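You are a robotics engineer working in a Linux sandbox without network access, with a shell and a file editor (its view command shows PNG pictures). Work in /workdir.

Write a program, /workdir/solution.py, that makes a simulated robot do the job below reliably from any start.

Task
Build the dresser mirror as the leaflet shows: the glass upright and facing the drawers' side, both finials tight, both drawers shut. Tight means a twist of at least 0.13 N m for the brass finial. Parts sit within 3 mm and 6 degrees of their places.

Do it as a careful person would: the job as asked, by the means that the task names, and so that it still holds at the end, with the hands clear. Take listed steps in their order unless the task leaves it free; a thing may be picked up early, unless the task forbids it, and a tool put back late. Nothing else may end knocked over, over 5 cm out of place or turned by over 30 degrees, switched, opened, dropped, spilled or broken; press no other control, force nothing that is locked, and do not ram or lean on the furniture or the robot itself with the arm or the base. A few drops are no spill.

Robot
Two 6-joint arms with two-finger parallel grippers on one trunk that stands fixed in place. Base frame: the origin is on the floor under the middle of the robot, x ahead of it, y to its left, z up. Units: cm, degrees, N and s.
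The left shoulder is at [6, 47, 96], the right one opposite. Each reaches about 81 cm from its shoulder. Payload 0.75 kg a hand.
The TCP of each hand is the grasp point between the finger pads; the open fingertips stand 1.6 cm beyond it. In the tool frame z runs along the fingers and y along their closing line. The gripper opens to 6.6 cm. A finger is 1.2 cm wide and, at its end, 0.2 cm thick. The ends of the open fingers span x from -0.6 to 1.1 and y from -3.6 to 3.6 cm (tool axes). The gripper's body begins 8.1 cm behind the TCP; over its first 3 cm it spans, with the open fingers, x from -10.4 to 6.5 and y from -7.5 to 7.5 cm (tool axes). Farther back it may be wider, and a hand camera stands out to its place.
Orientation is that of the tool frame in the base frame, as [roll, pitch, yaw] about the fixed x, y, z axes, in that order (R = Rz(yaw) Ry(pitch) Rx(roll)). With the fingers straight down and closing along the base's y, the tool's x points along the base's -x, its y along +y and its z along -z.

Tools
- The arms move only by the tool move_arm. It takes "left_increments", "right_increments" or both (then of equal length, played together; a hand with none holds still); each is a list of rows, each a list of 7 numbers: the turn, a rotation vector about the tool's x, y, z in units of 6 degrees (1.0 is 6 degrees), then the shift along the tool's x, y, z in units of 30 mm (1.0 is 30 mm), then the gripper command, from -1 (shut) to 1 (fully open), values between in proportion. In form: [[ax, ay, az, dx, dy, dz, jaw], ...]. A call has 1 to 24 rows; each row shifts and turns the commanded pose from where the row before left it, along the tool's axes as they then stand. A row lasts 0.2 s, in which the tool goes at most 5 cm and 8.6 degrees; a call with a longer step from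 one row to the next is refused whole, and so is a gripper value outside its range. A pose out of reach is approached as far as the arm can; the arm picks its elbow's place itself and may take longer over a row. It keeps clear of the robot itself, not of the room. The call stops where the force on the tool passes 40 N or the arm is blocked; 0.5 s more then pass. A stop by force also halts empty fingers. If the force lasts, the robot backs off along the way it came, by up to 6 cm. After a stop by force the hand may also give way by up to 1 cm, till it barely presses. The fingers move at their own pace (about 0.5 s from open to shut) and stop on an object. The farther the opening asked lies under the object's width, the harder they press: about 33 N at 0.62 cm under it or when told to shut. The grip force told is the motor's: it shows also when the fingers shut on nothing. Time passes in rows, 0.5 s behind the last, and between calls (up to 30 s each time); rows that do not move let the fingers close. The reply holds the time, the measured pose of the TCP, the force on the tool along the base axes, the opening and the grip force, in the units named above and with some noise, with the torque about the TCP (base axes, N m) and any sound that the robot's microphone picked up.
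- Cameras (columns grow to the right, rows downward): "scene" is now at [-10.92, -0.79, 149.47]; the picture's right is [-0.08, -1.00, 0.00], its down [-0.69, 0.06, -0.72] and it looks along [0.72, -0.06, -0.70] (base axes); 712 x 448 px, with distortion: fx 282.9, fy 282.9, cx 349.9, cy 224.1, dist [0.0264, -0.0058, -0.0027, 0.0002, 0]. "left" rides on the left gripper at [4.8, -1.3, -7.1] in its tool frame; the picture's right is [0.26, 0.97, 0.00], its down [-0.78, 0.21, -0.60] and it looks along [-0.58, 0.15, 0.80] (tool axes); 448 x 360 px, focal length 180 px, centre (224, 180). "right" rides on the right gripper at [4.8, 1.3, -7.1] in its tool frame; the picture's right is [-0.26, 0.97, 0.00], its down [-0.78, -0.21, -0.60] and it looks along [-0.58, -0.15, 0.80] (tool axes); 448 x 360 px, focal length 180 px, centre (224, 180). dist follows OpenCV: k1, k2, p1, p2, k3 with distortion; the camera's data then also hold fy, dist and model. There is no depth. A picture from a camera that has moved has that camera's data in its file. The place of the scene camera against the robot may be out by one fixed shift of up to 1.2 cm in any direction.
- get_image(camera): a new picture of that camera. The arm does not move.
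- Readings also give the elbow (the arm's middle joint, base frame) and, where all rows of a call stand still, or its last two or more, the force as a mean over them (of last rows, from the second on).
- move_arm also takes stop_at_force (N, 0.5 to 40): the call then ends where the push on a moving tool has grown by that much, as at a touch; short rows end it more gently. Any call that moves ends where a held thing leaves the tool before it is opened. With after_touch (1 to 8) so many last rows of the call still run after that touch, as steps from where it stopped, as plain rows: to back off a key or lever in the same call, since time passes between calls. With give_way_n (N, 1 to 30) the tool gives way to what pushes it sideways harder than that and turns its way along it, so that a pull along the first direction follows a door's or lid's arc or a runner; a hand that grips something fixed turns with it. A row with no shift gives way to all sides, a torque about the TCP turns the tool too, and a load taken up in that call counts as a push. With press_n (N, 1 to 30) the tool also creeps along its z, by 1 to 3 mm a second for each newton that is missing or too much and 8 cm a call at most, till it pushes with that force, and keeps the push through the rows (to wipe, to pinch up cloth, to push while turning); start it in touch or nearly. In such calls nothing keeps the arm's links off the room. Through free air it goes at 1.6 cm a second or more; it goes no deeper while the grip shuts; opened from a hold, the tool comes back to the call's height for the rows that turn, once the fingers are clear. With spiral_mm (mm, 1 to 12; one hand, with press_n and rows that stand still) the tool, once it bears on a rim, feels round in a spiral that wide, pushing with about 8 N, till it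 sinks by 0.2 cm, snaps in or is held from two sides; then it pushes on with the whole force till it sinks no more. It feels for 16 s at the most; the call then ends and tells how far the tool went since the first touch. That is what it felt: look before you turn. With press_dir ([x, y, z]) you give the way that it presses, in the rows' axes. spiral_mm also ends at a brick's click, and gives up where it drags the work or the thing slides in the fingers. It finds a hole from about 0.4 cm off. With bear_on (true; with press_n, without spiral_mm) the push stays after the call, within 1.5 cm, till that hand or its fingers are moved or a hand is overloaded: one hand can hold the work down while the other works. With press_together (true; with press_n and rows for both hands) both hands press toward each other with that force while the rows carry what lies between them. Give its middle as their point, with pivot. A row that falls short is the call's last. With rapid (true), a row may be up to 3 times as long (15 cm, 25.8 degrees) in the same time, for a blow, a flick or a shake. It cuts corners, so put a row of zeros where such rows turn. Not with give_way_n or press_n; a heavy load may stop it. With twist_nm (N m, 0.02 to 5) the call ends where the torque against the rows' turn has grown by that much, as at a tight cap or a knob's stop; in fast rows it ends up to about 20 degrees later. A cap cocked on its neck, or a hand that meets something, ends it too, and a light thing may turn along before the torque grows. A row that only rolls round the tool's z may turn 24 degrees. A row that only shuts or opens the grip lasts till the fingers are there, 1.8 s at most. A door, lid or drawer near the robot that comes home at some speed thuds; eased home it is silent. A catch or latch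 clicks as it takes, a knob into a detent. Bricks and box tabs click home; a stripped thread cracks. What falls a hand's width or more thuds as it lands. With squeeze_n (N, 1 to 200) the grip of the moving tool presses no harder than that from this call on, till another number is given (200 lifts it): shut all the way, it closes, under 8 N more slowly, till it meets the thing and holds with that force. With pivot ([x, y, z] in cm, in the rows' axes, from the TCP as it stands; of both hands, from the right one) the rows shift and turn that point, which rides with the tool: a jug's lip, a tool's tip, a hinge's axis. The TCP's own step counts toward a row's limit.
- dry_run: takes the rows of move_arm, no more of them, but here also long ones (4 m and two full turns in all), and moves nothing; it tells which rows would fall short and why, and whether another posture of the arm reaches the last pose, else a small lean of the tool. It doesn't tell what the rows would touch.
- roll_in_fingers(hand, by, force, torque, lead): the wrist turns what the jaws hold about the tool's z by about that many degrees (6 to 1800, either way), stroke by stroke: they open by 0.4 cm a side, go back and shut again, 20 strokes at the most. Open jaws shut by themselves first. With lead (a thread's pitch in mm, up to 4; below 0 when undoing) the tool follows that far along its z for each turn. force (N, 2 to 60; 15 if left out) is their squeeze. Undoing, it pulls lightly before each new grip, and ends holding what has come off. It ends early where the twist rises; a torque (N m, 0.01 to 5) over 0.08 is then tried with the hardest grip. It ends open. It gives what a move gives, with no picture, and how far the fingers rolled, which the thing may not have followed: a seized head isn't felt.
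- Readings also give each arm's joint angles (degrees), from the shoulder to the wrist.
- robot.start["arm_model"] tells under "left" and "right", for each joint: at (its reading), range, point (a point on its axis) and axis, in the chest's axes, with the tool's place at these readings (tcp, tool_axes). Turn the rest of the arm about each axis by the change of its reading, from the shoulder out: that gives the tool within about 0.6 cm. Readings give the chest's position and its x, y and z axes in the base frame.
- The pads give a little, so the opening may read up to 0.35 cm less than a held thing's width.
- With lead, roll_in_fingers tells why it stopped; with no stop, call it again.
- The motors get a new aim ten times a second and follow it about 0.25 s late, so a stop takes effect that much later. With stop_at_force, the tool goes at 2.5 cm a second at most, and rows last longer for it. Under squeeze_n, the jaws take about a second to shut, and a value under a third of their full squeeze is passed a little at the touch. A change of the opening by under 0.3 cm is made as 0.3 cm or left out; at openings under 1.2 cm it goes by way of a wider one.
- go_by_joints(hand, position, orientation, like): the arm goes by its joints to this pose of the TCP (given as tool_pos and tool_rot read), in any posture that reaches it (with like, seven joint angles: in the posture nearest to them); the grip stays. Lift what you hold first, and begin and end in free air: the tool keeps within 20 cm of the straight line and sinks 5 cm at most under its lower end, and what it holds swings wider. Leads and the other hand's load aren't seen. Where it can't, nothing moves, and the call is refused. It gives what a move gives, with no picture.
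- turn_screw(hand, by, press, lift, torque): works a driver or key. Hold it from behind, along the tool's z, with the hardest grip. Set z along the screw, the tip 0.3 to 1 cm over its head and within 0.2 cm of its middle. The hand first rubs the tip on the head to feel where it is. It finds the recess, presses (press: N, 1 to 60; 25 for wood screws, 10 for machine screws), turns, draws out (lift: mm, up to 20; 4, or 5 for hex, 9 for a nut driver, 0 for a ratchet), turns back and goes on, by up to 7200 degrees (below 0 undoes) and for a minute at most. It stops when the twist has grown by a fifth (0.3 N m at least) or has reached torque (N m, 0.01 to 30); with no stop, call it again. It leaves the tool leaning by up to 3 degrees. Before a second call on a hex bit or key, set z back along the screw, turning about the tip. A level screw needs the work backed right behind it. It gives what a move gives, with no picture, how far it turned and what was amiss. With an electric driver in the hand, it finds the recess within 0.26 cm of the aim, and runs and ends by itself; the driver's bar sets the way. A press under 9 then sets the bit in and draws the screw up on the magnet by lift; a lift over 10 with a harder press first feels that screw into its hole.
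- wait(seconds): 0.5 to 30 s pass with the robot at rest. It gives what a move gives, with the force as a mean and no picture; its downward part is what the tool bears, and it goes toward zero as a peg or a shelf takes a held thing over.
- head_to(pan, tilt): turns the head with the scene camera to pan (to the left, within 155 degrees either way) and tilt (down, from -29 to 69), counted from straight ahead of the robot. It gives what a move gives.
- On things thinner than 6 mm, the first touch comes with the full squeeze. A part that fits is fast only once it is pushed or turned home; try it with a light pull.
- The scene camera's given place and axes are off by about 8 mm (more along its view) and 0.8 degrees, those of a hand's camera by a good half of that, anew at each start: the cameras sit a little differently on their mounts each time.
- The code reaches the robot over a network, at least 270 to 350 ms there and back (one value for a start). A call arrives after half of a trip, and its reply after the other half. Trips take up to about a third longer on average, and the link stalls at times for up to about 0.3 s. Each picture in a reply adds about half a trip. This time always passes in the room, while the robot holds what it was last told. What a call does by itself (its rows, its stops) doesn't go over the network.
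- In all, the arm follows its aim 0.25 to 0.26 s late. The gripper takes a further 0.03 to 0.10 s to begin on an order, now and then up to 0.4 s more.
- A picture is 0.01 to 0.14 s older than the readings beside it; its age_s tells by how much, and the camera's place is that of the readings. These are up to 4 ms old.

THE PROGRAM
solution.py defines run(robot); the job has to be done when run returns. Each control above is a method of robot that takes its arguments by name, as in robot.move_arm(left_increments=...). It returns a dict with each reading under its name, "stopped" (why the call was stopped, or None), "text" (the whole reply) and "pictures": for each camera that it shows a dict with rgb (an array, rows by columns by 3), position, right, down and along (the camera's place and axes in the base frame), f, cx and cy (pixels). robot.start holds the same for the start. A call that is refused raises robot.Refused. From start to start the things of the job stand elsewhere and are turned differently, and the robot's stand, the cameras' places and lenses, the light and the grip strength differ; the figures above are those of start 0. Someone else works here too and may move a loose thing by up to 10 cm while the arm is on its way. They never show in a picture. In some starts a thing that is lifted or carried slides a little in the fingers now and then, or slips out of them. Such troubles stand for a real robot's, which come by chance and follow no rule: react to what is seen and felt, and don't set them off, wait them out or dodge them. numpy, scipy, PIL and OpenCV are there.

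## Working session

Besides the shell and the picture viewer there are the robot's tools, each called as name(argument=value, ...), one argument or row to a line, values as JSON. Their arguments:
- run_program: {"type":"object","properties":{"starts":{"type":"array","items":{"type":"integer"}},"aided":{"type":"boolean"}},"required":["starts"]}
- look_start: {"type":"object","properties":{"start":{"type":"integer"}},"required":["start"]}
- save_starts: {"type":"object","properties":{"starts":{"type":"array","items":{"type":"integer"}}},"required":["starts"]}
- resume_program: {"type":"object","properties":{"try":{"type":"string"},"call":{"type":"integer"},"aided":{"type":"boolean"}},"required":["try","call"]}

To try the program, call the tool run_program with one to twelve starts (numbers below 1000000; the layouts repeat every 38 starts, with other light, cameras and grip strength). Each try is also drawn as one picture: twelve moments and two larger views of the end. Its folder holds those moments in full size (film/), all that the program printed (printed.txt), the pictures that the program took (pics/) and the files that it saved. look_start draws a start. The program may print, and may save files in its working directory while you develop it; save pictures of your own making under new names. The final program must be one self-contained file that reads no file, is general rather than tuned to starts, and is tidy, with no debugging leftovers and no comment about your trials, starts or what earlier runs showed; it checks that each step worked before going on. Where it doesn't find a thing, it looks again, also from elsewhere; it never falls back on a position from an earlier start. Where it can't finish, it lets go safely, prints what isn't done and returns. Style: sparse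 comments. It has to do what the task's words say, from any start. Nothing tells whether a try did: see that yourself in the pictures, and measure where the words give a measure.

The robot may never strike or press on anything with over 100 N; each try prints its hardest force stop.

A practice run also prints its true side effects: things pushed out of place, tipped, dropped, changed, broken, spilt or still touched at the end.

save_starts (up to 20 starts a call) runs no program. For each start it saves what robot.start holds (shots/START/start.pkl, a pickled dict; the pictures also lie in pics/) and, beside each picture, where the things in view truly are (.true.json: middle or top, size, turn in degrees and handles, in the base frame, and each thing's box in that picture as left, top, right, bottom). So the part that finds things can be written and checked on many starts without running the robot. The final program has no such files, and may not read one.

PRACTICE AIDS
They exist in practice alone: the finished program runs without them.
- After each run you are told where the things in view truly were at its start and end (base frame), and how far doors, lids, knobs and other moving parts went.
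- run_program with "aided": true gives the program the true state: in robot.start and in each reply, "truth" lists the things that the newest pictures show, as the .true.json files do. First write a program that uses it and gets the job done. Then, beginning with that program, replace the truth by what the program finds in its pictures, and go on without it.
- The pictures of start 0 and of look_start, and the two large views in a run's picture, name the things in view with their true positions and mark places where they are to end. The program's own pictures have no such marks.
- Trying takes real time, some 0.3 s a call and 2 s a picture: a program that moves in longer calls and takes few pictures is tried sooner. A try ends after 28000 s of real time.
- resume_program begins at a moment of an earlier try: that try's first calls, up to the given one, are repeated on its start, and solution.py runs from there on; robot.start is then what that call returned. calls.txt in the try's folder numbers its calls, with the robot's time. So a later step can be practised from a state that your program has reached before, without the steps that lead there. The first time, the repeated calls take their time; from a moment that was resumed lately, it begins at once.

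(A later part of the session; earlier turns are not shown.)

View /tmp/m.png

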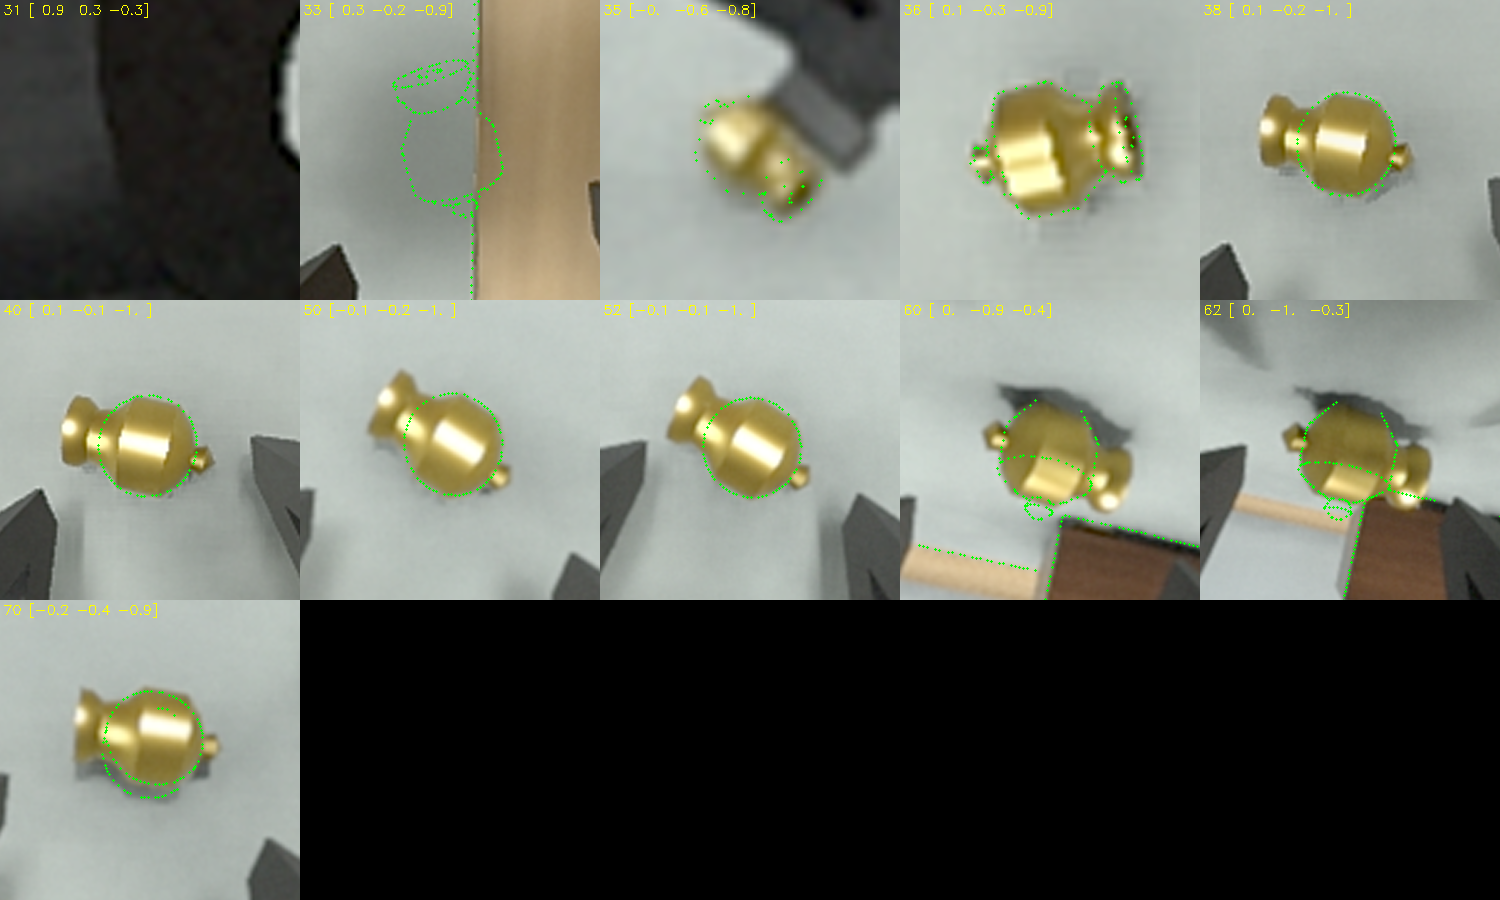

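```bash
cd /workdir/dev; wc -l src/*; cat mk.sh res.sh lg ex10.py hooks.py; cat /tmp/ed.py
```

```text
   129 src/a_geometry.py
    99 src/b_solids.py
    80 src/c_parts.py
    74 src/d_robot.py
   132 src/e_vision.py
   202 src/f_belief.py
   161 src/g_arm.py
   140 src/h_space.py
   165 src/i_world.py
   194 src/j_find.py
   148 src/k_grasp.py
   215 src/m_skills.py
    86 src/n_plinth.py
   325 src/p_build.py
  2150 total
#!/bin/sh
cd /workdir/dev; cat src/*.py hooks.py "$@" > ../solution.py; python3 -m py_compile ../solution.py && echo built; date
#!/bin/sh
# res.sh run n ex.py : build with that checkpoint embedded
cd /workdir/dev
python3 - "$1" "$2" > /tmp/state.py <<'P'
import sys,base64,zlib
b=open(f'/workdir/runs/{sys.argv[1]}/ck{int(sys.argv[2]):04d}.pkl','rb').read()
print("import base64,zlib\nSTATE=pickle.loads(zlib.decompress(base64.b64decode(%r)))"%base64.b64encode(zlib.compress(b)))
P
cat src/*.py hooks.py /tmp/state.py "$3" > ../solution.py; python3 -m py_compile ../solution.py && echo built; date
#!/bin/sh
# lg run first last [exclude-regex]
awk -F'[][]' -v a=$2 -v b=$3 '$2>=a && $2<=b' /workdir/runs/$1/log.txt | grep -v "${4:- look \|  mv \|CHECKPOINT}" | cut -c1-${5:-200}
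def job(w):
    if not w.board.known: w.find_board()
    troubles=0
    while troubles<6:
        try:
            w.regain(); checkpoint(w,'step')
            if not w.step(): break
        except Trouble as e:
            troubles+=1; say('TROUBLE',e); print(DEV['calls'],str(e)[:70])
    for a in w.arms: w.withdraw(a)
    w.look()
def run(robot): guarded(robot,job)
# ---- dev only
import pickle, time, traceback, os
np.set_printoptions(precision=2,suppress=True,linewidth=200)
LOG=open('log.txt','w'); DEV=dict(calls=0,pics=0,truth=None,t0=time.process_time())
def say(*a): print(f"[{DEV['calls']}]",*a,file=LOG,flush=True)
def deg6(d): return np.round(d/[1,1,1,DEG,DEG,DEG],2)
def truth_items(tr):
    out=[]; by=[t for t in tr if 'board' in t['name']]; byaw=by[0]['yaw']*DEG
    for t in tr:
        n=t['name'].split()[-1]; c=np.array(t['centre'],float); B=pose(rot(Z*t['yaw']*DEG),[c[0],c[1],74.9])
        if n in('plinth','rail','mirror','board'): out.append((n,B))
        if n=='drawer' and t['tilt']==0: out.append((n,B@shift(0,-3.25,0)))
        if n=='upright': out.append((n,pose(frame(rot(Z*byaw)@-X,Z),c)@shift(z=-8.45)))
    return out
_call=World.call
def call(self,name,**a):
    r=_call(self,name,**a); DEV['calls']+=1; DEV['reply']=r
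    if 'truth' in r and name=='get_image': DEV['truth']=r['truth']
    opts={k:v for k,v in a.items() if 'increments' not in k}
    if name!='get_image':
        t=' '.join(l for l in r['text'].split('\n') if not l.startswith(('left_','right_','chest','head pan','clock','hardest','stops so')) and 'joints allow' not in l)
        if t.strip() or name=='roll_in_fingers': say(name,opts if name=='roll_in_fingers' else '','|',t[:600],[k for k in r if not k.startswith(('left','right','chest'))] if name=='roll_in_fingers' else '')
    return r
World.call=call
def overlay(w,pic,tag=''):
    im=cv2.resize((255*(pic.rgb[...,::-1]/255.)**.7).astype(np.uint8),None,fx=2,fy=2,interpolation=cv2.INTER_CUBIC)
    frames,items=w.placed(); C=pic.camera.pose()
    for k,f in enumerate(frames):
        if isinstance(f,Part):
            o=Outline(pic,C,items,k)
            if len(o.points):
                for u,v in pic.project(C,apply(f.pose(),o.points))[::2]: im[max(int(2*v+.5),0):int(2*v+2.5),max(int(2*u+.5),0):int(2*u+2.5)]=(0,255,0)
    cv2.putText(im,f"{DEV['calls']} {tag}",(5,20),0,.7,(0,255,255),2)
    cv2.imwrite(f"o{DEV['calls']:04d}.jpg",im,[1,85])
def versus_truth(w,parts):
    out=''
    if DEV['truth']:
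        for p in parts:
            cs=[t for t in DEV['truth'] if t['name'].split()[-1]==p.kind]
            if cs and p.known:
                m=p.middle(); t=min(cs,key=lambda t:norm(m-t['centre'])); out+=f" {p.kind[:3]} err{np.round(m-t['centre'],1)} t{t['tilt']}"
    return out
_absorb=World.absorb
def absorb(self,pic):
    before=pickle.dumps(state_of(self)); r=_absorb(self,pic)
    if self.robot and hasattr(self.robot,'move_arm'):
        pickle.dump(dict(before=before,after=pickle.dumps(state_of(self)),png=cv2.imencode('.png',pic.rgb)[1],f=pic.f,centre=pic.centre,told=pic.told,camera=self.belief.nodes.index(pic.camera),truth=DEV['truth'],
            support={self.belief.nodes.index(k):tuple(v) for k,v in r.items()}),open(f"l{DEV['calls']:04d}.pkl",'wb'))
    else: return r
    who=[a.name for a in self.arms if a.camera is pic.camera] or ['head']
    say('look',who[0],' '.join(f"{p.kind[:3]}:{s.share:.2f}/{s.amount:.0f}" for p,s in r.items() if s.amount),versus_truth(self,[a.held for a in self.arms if a.held]+[self.plinth]))
    overlay(self,pic,who[0]); return r
World.absorb=absorb
_find=find
def find(w,part,pictures,near=None,share=0.68):
    t=time.process_time(); r=_find(w,part,pictures,near,share)
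    say('find',part.kind,r,[(round(t[0]),round(float(t[1]),2)) for t in w.trials[:3]],part.middle(),versus_truth(w,[part]),'%.1fs'%(time.process_time()-t)); return r
def checkpoint(w,name):
    pickle.dump(state_of(w),open(f"ck{DEV['calls']:04d}.pkl",'wb')); say('CHECKPOINT',name,DEV.get('reply',{}).get('clock'))
def state_of(w):
    return dict(P=w.belief.P,means=[n.mean for n in w.belief.nodes],parents=[w.belief.nodes.index(n.parent) if getattr(n,'parent',None) else None for n in w.belief.nodes],
      parts=[{k:v for k,v in vars(p).items() if k not in('belief','parent','mean','slot','shape','boxes')} for p in [w.board]+w.parts],
      arms=[dict(aim=a.aim,lead=a.lead,trim=a.trim,jaw=a.jaw,adrift=a.adrift,opening=a.opening,read=a.joints.read,held=w.parts.index(a.held) if a.held else None,grasp=tuple(a.grasp) if a.grasp else None) for a in w.arms],
      head_told=w.head_told,white={w.belief.nodes.index(k):v for k,v in w.white.items()},calls=DEV['calls'])
def restore(cls,robot,state):
    class Dummy: start=None
    keep=Arm.take_reading; Arm.take_reading=lambda s,r:None; w=cls(robot); Arm.take_reading=keep
    w.belief.P=state['P']
    for n,m,p in zip(w.belief.nodes,state['means'],state['parents']):
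        n.mean=m
        if isinstance(n,Frame): n.parent=None if p is None else w.belief.nodes[p]
    for p,d in zip([w.board]+w.parts,state['parts']): vars(p).update(d)
    for a,d in zip(w.arms,state['arms']):
        a.aim,a.lead,a.trim,a.jaw,a.opening,a.joints.read=d['aim'],d['lead'],d['trim'],d['jaw'],d['opening'],d['read']
        a.adrift=True; a.held=None if d['held'] is None else w.parts[d['held']]; a.grasp=Grasp(*d['grasp']) if d['grasp'] else None
    w.head_told=state['head_told']; w.white={w.belief.nodes[k]:v for k,v in state['white'].items()}; DEV['calls']=state['calls']
    return w
_follow=Arm.follow
def follow(self,path,keep_lead=False):
    r=_follow(self,path,keep_lead); G=forward(self.side,np.asarray(path)[-1])
    say('  mv',self.name[0],len(path),'at',np.round(self.pose()[:3,3],1),'miss',deg6(gap(G,self.pose())),'F',DEV['reply'][self.name+'_contact_force'],'w',self.opening); return r
Arm.follow=follow
_set_jaw=Arm.set_jaw
def set_jaw(self,o,**k):
    r=_set_jaw(self,o,**k); say('  jaw',self.name[0],round(float(o),2),'->',self.opening,DEV['reply'][self.name+'_finger_force'],self.pose()[:3,3]); return r
Arm.set_jaw=set_jaw
_anchor=Arm.anchor
def anchor(self):
    T=self.pose(); n=DEV['calls']; _anchor(self); d=deg6(gap(T,self.pose()))
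    if n==DEV['calls']: say('  ANCHOR REFUSED')
    elif np.abs(d[:3]).max()>.15 or np.abs(d[3:]).max()>.5: say('  anchor moved',d)
Arm.anchor=anchor
def guarded(robot,job):
    w=restore(Builder,robot,STATE) if 'STATE' in globals() else Builder(robot)
    if 'STATE' in globals():
        for a in w.arms:
            for s,f in a.fingers.items(): f.mean=shift(y=s*a.opening/2)
    try: job(w)
    except Exception:
        say(traceback.format_exc()); print(traceback.format_exc()[-200:])
    checkpoint(w,'end'); say('cpu',time.process_time()-DEV['t0'])
import re
def sub(f,a,b,n=1):
    p='/workdir/dev/src/'+f if not f.startswith('/') else f; s=open(p).read()
    assert s.count(a)>=1,(f,a[:60]); assert n==0 or s.count(a)==n,(f,a[:60],s.count(a)); open(p,'w').write(s.replace(a,b))
def between(f,a,b,new):
    p='/workdir/dev/src/'+f; s=open(p).read(); i=s.index(a); j=s.index(b,i) if b else len(s); open(p,'w').write(s[:i]+new+s[j:])
```

```bash
cd /workdir/dev; cat src/a_geometry.py src/b_solids.py src/c_parts.py src/d_robot.py
```

```text
"""Builds the dresser mirror: uprights, mirror, crest rail, finials, drawers.

Parts are found by fitting solid models to the edges in the pictures. One Kalman filter holds the
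parts' poses together with the errors of the arms and cameras. Units: cm, N, radians.
"""
import collections
import contextlib
import itertools
import math

import cv2
import numpy as np
from scipy import ndimage
from scipy.sparse import csgraph
from scipy.spatial.transform import Rotation

DEG = math.pi / 180
X, Y, Z = np.eye(3)


# ---------------------------------------------------------------- geometry

def norm(v):
    return float(np.linalg.norm(v))


def unit(v):
    return np.asarray(v, float) / norm(v)


def rot(v):
    return cv2.Rodrigues(np.asarray(v, float))[0]


def rotvec(R):
    return Rotation.from_matrix(R).as_rotvec()


def pose(R=None, p=(0, 0, 0)):
    T = np.eye(4)
    if R is not None:
        T[:3, :3] = R
    T[:3, 3] = p
    return T


def shift(x=0.0, y=0.0, z=0.0):
    return pose(None, (x, y, z))


def turn(axis, angle):
    return pose(rot(np.asarray(axis, float) * angle))


def inv(T):
    out = np.zeros(T.shape)
    out[..., :3, :3] = np.swapaxes(T[..., :3, :3], -1, -2)
    out[..., :3, 3:] = -out[..., :3, :3] @ T[..., :3, 3:]
    out[..., 3, 3] = 1
    return out


def apply(T, points):
    """One point or an array of points under one pose or an array of poses."""
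    points = np.asarray(points, float)
    offset = T[..., :3, 3] if points.ndim == 1 else T[..., None, :3, 3]
    return points @ np.swapaxes(T[..., :3, :3], -1, -2) + offset


def frame(z, x):
    """Rotation with the given z axis and its x axis as near to x as can be."""
    z = unit(z)
    x = unit(np.asarray(x, float) - z * np.dot(x, z))
    return np.column_stack([x, np.cross(z, x), z])


def nudged(T, d):
    """T shifted by d[:3] and turned about its own origin by d[3:], both along the outer axes."""
    return pose(rot(d[3:]) @ T[:3, :3], T[:3, 3] + d[:3])


def gap(A, B):
    """The nudge that takes A to B."""
    return np.concatenate([B[:3, 3] - A[:3, 3], rotvec(B[:3, :3] @ A[:3, :3].T)])


def blend(A, B, t):
    return nudged(A, gap(A, B) * t)


def angle_between(a, b):
    return math.acos(np.clip(np.dot(unit(a), unit(b)), -1, 1))


def heading(v):
    return math.atan2(v[1], v[0])


def wrap(a):
    return (a + math.pi) % (2 * math.pi) - math.pi


def skew(v):
    return np.array([[0, -v[2], v[1]], [v[2], 0, -v[0]], [-v[1], v[0], 0]])


def adjoint(T):
    """Maps a small shift and turn along T's own axes to a twist about the base's origin."""
    R = T[:3, :3]
    return np.block([[R, skew(T[:3, 3]) @ R], [np.zeros((3, 3)), R]])


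def spins(axis, angles):
    """Poses that turn about axis number 0, 1 or 2 by each of the angles."""
    angles = np.asarray(angles, float)
    T = np.tile(np.eye(4), angles.shape + (1, 1))
    i, j = (axis + 1) % 3, (axis + 2) % 3
    T[..., i, i] = T[..., j, j] = np.cos(angles)
    T[..., j, i] = np.sin(angles)
    T[..., i, j] = -T[..., j, i]
    return T


def shifts(points):
    T = np.tile(np.eye(4), np.shape(points)[:-1] + (1, 1))
    T[..., :3, 3] = points
    return T




# ---------------------------------------------------------------- solid models

NOTHING, WOOD, PALE, BRASS, BOARD, TABLE, HOLE, GLASS, ROBOT = range(9)


class Solid:
    """Convex body between two matching rings of corners."""

    def __init__(self, a, b, material):
        a, b = np.asarray(a, float), np.asarray(b, float)
        n = len(a)
        self.material = material
        self.corners = np.vstack([a, b])
        self.centre = self.corners.mean(0)
        self.radius = np.linalg.norm(self.corners - self.centre, axis=1).max()
        a2, b2 = np.roll(a, -1, 0), np.roll(b, -1, 0)
        normals = np.vstack([np.cross(a2 - b, b2 - a), np.cross(a, a2).sum(0), np.cross(b, b2).sum(0)])
        normals /= np.linalg.norm(normals, axis=1, keepdims=True)
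        anchors = np.vstack([(a + a2 + b + b2) / 4, a[:1], b[:1]])
        self.normals = normals * np.sign(((anchors - self.centre) * normals).sum(1))[:, None]
        self.offsets = (self.normals * anchors).sum(1)
        self.edges = [e for i in range(n) for e in
                      ((a[i], b[i], i, (i - 1) % n), (a[i], a2[i], i, n), (b[i], b2[i], i, n + 1))]


def box(x0, x1, y0, y1, z0, z1, material, taper=0.0):
    def ring(z, d):
        return [(x0 + d, y0 + d, z), (x1 - d, y0 + d, z), (x1 - d, y1 - d, z), (x0 + d, y1 - d, z)]
    return [Solid(ring(z0, 0), ring(z1, taper), material)]


def lathe(profile, material, at=np.eye(4), sides=16):
    t = np.arange(sides) * 2 * math.pi / sides
    rings = [apply(at, np.column_stack([r * np.cos(t), r * np.sin(t), np.full(sides, z)])) for z, r in profile]
    return [Solid(a, b, material) for a, b in zip(rings, rings[1:])]


def arch(half, thick, base, side, top, material):
    """Board standing in the xz plane whose top is a circular arc."""
    rise = top - side
    r = (half * half + rise * rise) / (2 * rise)
    outline = [(x, top - r + math.sqrt(r * r - x * x)) for x in np.linspace(-half, half, 11)]
    outline += [(half, base), (-half, base)]
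    return [Solid(*[[(x, y, z) for x, z in outline] for y in (-thick / 2, thick / 2)], material)]


class Shape:
    """Solids with points strung along their edges."""

    def __init__(self, solids, spacing=0.2):
        self.solids = solids
        self.corners = np.vstack([s.corners for s in solids])
        self.low, self.high = self.corners.min(0), self.corners.max(0)
        rows = []
        for s in solids:
            for p, q, f, g in s.edges:
                n = max(1, round(norm(q - p) / spacing + 0.013))
                t = (np.arange(n)[:, None] + 0.5) / n
                rest = np.concatenate([unit(q - p), s.normals[f], s.normals[g]])
                rows.append(np.hstack([p + t * (q - p), np.tile(rest, (n, 1))]))
        self.points, self.tangents, self.face_a, self.face_b = np.split(np.vstack(rows), 4, axis=1)
        self.sharp = (self.face_a * self.face_b).sum(1) < 0.8

    def outline(self, eye):
        """Indices of the points on creases or on the silhouette, as seen from eye."""
        a = ((eye - self.points) * self.face_a).sum(1) > 0
        b = ((eye - self.points) * self.face_b).sum(1) > 0
        return np.flatnonzero((a != b) | (a & self.sharp))

    def depth_inside(self, points):
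        """How far each point lies inside the shape; negative outside."""
        return np.max([(s.offsets - points @ s.normals.T).min(1) for s in self.solids], axis=0)


def cast(items, eye, rays):
    """Distance, material, normal and item number of what each unit ray from eye meets first."""
    n = len(rays)
    depth, material, normal, owner = np.full(n, 1e4), np.zeros(n, int), np.zeros((n, 3)), np.full(n, -1)
    for k, (shape, T) in enumerate(items):
        o, d = apply(inv(T), eye), rays @ T[:3, :3]
        for s in shape.solids:
            c = s.centre - o
            reach = c @ c - s.radius ** 2
            i = np.flatnonzero(d @ c > math.sqrt(reach)) if reach > 0 else np.arange(n)
            if not len(i):
                continue
            slope = d[i] @ s.normals.T
            slope[slope == 0] = 1e-12
            t = (s.offsets - s.normals @ o) / slope
            entering = np.where(slope < 0, t, -1e9)
            face = entering.argmax(1)
            near = entering[np.arange(len(i)), face]
            hit = (near > 0) & (near < np.where(slope > 0, t, 1e9).min(1)) & (near < depth[i])
            i = i[hit]
            depth[i], material[i], owner[i] = near[hit], s.material, k
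            normal[i] = s.normals[face[hit]] @ T[:3, :3].T
    return depth, material, normal, owner
# ---------------------------------------------------------------- the kit

PLINTH_TOP, UPRIGHT_LENGTH, TENON, STUD, RAIL_BASE = 5.8, 16.5, 2.0, 2.4, 1.1
MORTISE_X, MORTISE_Y, GROOVE_END, PIN_Z = 8.8, 1.2, 8.72, 7.38
DRAWER_X, DRAWER_Z, DRAWER_LENGTH, PLINTH_FRONT = 3.5, 1.35, 8.6, -5.2
FINIAL_BELT, PITCH, BOARD_THICKNESS = 2.1, 0.1, 0.9
BLOCKS = (25.03, 11.5)
BOTH = (-1, 1)


def plinth_solids():
    solids = box(-11.2, 11.2, -5.2, 5.2, 0.16, PLINTH_TOP, WOOD)
    for s in BOTH:
        x = s * MORTISE_X
        solids += box(x - 0.73, x + 0.73, MORTISE_Y - 0.73, MORTISE_Y + 0.73, 5.79, 5.805, HOLE)
        solids += box(s * 0.55, s * 6.47, -5.205, -5.19, 1.33, 4.77, HOLE)
    return solids


def upright_solids():
    """Origin at the tenon's shoulder, groove toward +x."""
    solids = box(-1.1, 1.1, -1, 1, 0, GROOVE_END, WOOD) + box(-1.1, 0.52, -1, 1, GROOVE_END, UPRIGHT_LENGTH, WOOD)
    for s in BOTH:
        solids += box(0.52, 1.1, s * 0.42, s, GROOVE_END, UPRIGHT_LENGTH, WOOD)
    solids += box(-0.73, 0.73, -0.73, 0.73, 0, -TENON, PALE, taper=0.05)
    return solids + lathe([(UPRIGHT_LENGTH, 0.26), (UPRIGHT_LENGTH + STUD, 0.26)], BRASS, sides=12)


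def mirror_solids():
    """Origin at the middle of the lower edge, glass toward -y."""
    solids = arch(6.02, 1.28, 11.95, 13.04, 14.2, WOOD) + box(-6.02, 6.02, -0.65, 0.65, 0.1, 1.26, WOOD)
    solids += box(-6.02, 6.02, -0.1, 0, 1.26, 11.95, GLASS) + box(-6.02, 6.02, 0, 0.1, 1.26, 11.95, GLASS)
    for s in BOTH:
        solids += box(s * 6.02, s * 7.19, -0.7, 0.7, 0, 13.18, WOOD)
        solids += lathe([(7.19, 0.26), (8.2, 0.26)], BRASS, shift(z=PIN_Z) @ turn(Y, s * 90 * DEG), 12)
    return solids


def rail_solids():
    solids = box(-10.4, 10.4, -1.2, 1.2, 0, RAIL_BASE, WOOD) + arch(4.91, 1.16, 1.05, RAIL_BASE, 3.6, WOOD)
    for s in BOTH:
        solids += lathe([(-0.005, 0.38), (RAIL_BASE + 0.005, 0.38)], HOLE, shift(s * MORTISE_X), 12)
    return solids


def drawer_solids():
    """Origin at the bottom behind the front panel, box toward +y."""
    solids = box(-3.2, 3.2, -0.6, 0, 0, 3.6, WOOD) + box(-2.74, 2.74, 0, DRAWER_LENGTH, 0, 0.4, PALE)
    solids += box(-2.74, 2.74, DRAWER_LENGTH - 0.4, DRAWER_LENGTH, 0, 3.1, PALE)
    for s in BOTH:
        solids += box(s * 2.34, s * 2.74, 0, DRAWER_LENGTH, 0, 3.1, PALE)
    knob = [(0, 0.25), (0.45, 0.25), (1.05, 0.6), (1.5, 0.52)]
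    return solids + lathe(knob, BRASS, shift(0, -0.6, 1.82) @ turn(X, 90 * DEG), 12)


def finial_solids():
    """Origin in the middle of the foot."""
    body = [(0, 0.9), (0.35, 0.9), (0.7, 0.6), (1.55, 1.2), (2.65, 1.2), (3.0, 0.75), (3.25, 0.25), (3.5, 0.35),
            (3.7, 0.12)]
    return lathe(body, BRASS, sides=20) + lathe([(-0.005, 0.28), (0.01, 0.28)], HOLE, sides=12)


def board_solids():
    """Origin in the middle of the top, x along it to the robot's right."""
    solids = box(-37, 37, -16, 16, -BOARD_THICKNESS, 0, BOARD)
    for x in (-29, -19):
        solids += box(x - 0.5, x + 0.5, -13, -3, 0, 0.8, PALE)
    for s, t in itertools.product(BOTH, BOTH):
        x = BLOCKS[0] + 5 * s
        solids += box(x - 0.8, x + 0.8, BLOCKS[1] + 0.75 * t, BLOCKS[1] + 1.96 * t, 0, 1.6, PALE)
    for x in (27, 33):
        solids += lathe([(0, 0.27), (1.0, 0.27)], PALE, shift(x, -9), 12)
    return solids


SHAPES = {"plinth": Shape(plinth_solids()), "upright": Shape(upright_solids()), "mirror": Shape(mirror_solids()),
          "rail": Shape(rail_solids()), "drawer": Shape(drawer_solids()), "finial": Shape(finial_solids(), 0.1),
          "board": Shape(board_solids(), 0.3)}


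# ---------------------------------------------------------------- the robot's build

SIDES = {"left": 1, "right": -1}
LOWER = np.radians([-175, -104, 2, -175, -105, -175])
UPPER = np.radians([175, 70, 178, 175, 126, 175])
SHOULDER, ELBOW, FOREARM, HAND = np.array([6.0, 47.0, 96.0]), np.array([5.955, 0, 30.0]), 30.0, 19.975
FLANGE = pose(rot(Y * 90 * DEG), (HAND, 0, 0))
FULL_OPENING = 6.6


def links(side, q):
    """Frames behind the six joints and the tool's frame, for one or many sets of joint angles."""
    q = np.moveaxis(np.asarray(q, float), -1, 0)
    steps = [shift(*SHOULDER * (1, side, 1)) @ spins(2, -side * q[0]), spins(1, q[1]),
             shift(*ELBOW) @ spins(1, q[2] - 90 * DEG), shift(FOREARM) @ spins(0, -side * q[3]),
             spins(1, q[4]), spins(0, -side * q[5]), FLANGE]
    return list(itertools.accumulate(steps, np.matmul))


def forward(side, q):
    return links(side, q)[-1]


def inverse(side, T):
    """Joint angles with the wrist bent forward, for one or many tool poses; NaN where out of reach."""
    w = T[..., :3, 3] - HAND * T[..., :3, 2] - SHOULDER * (1, side, 1)
    yaw, out, up = np.arctan2(w[..., 1], w[..., 0]), np.hypot(w[..., 0], w[..., 1]), w[..., 2]
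    upper, span = norm(ELBOW), np.hypot(out, up)
    cosine = (upper ** 2 + span ** 2 - FOREARM ** 2) / (2 * upper * span)
    lean = np.arctan2(out, up) - np.arccos(np.clip(cosine, -1, 1))
    slope = np.arctan2(out - upper * np.sin(lean), up - upper * np.cos(lean))
    shoulder = lean - math.atan2(ELBOW[0], ELBOW[2])
    M = inv(spins(2, yaw) @ spins(1, slope - 90 * DEG)) @ T @ inv(FLANGE)
    q = np.stack([-side * yaw, shoulder, slope - shoulder, -side * np.arctan2(M[..., 1, 0], -M[..., 2, 0]),
                  np.arccos(np.clip(M[..., 0, 0], -1, 1)), -side * np.arctan2(M[..., 0, 1], M[..., 0, 2])], axis=-1)
    return np.where((cosine < 1)[..., None], q, np.nan)


def screws(side, q):
    """Twist of the tool about the base's origin for each joint, as columns."""
    frames = links(side, q)
    axes = np.array([sign * T[:3, k] for T, k, sign in zip(frames, (2, 1, 1, 0, 1, 0), (-side, 1, 1, -side, 1, -side))])
    return np.hstack([np.cross([T[:3, 3] for T in frames[:6]], axes), axes]).T


def posture_change(a, b):
    return np.abs(a - b) @ (1, 1, 1, 1, 1, 0.05)


def camera_mount(side):
    return pose(frame([-0.5765, 0.153 * side, 0.803], [0.256 * side, 0.9665, 0]), (4.84, -1.22 * side, -7.14))


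def finger_shape(s):
    """The finger on side s of the tool's y, with the jaws shut."""
    tip = [(0.15, -0.11 * s, 1.94), (0.81, -0.11 * s, 1.65), (0.81, 0.01 * s, 1.65), (0.15, 0.01 * s, 1.94)]
    root = [(-1.82, 0.43 * s, -3.5), (1.83, 0.43 * s, -3.5), (1.83, 2.34 * s, -3.5), (-1.82, 2.34 * s, -3.5)]
    return Shape([Solid(tip, root, ROBOT)])


def knuckle_shape(s):
    side_view = [(-1.9, -3.2), (1.8, -3.2), (2.4, -4.4), (2.5, -5.2), (2.2, -8.1), (-2.4, -8.1), (-2.4, -5.4)]
    return Shape([Solid(*[[(x, s * y, z) for x, z in side_view] for y in (0.35, 2.7)], ROBOT)], 10)


FINGERS = {s: finger_shape(s) for s in BOTH}
KNUCKLES = {s: knuckle_shape(s) for s in BOTH}
HAND_BOXES = [(-2.7, 2.7, -7.5, 7.5, -11.1, -8.1), (2.7, 6.5, -3.2, 3.2, -10.5, -6.2),
              (-11.5, -2.7, -2.3, 2.3, -15, -9.0), (-2.7, 2.7, -2.7, 2.7, -22, -11.1)]
FOREARM_BOX, UPPER_ARM_BOX = (-32, 2, -3.5, 3.5, -3.5, 3.5), (-3, 8, -4, 4, -3, 33)
HAND_SHAPE = Shape([s for b in HAND_BOXES for s in box(*b, ROBOT)], 10)
FOREARM_SHAPE = Shape(box(*FOREARM_BOX, ROBOT), 10)
```

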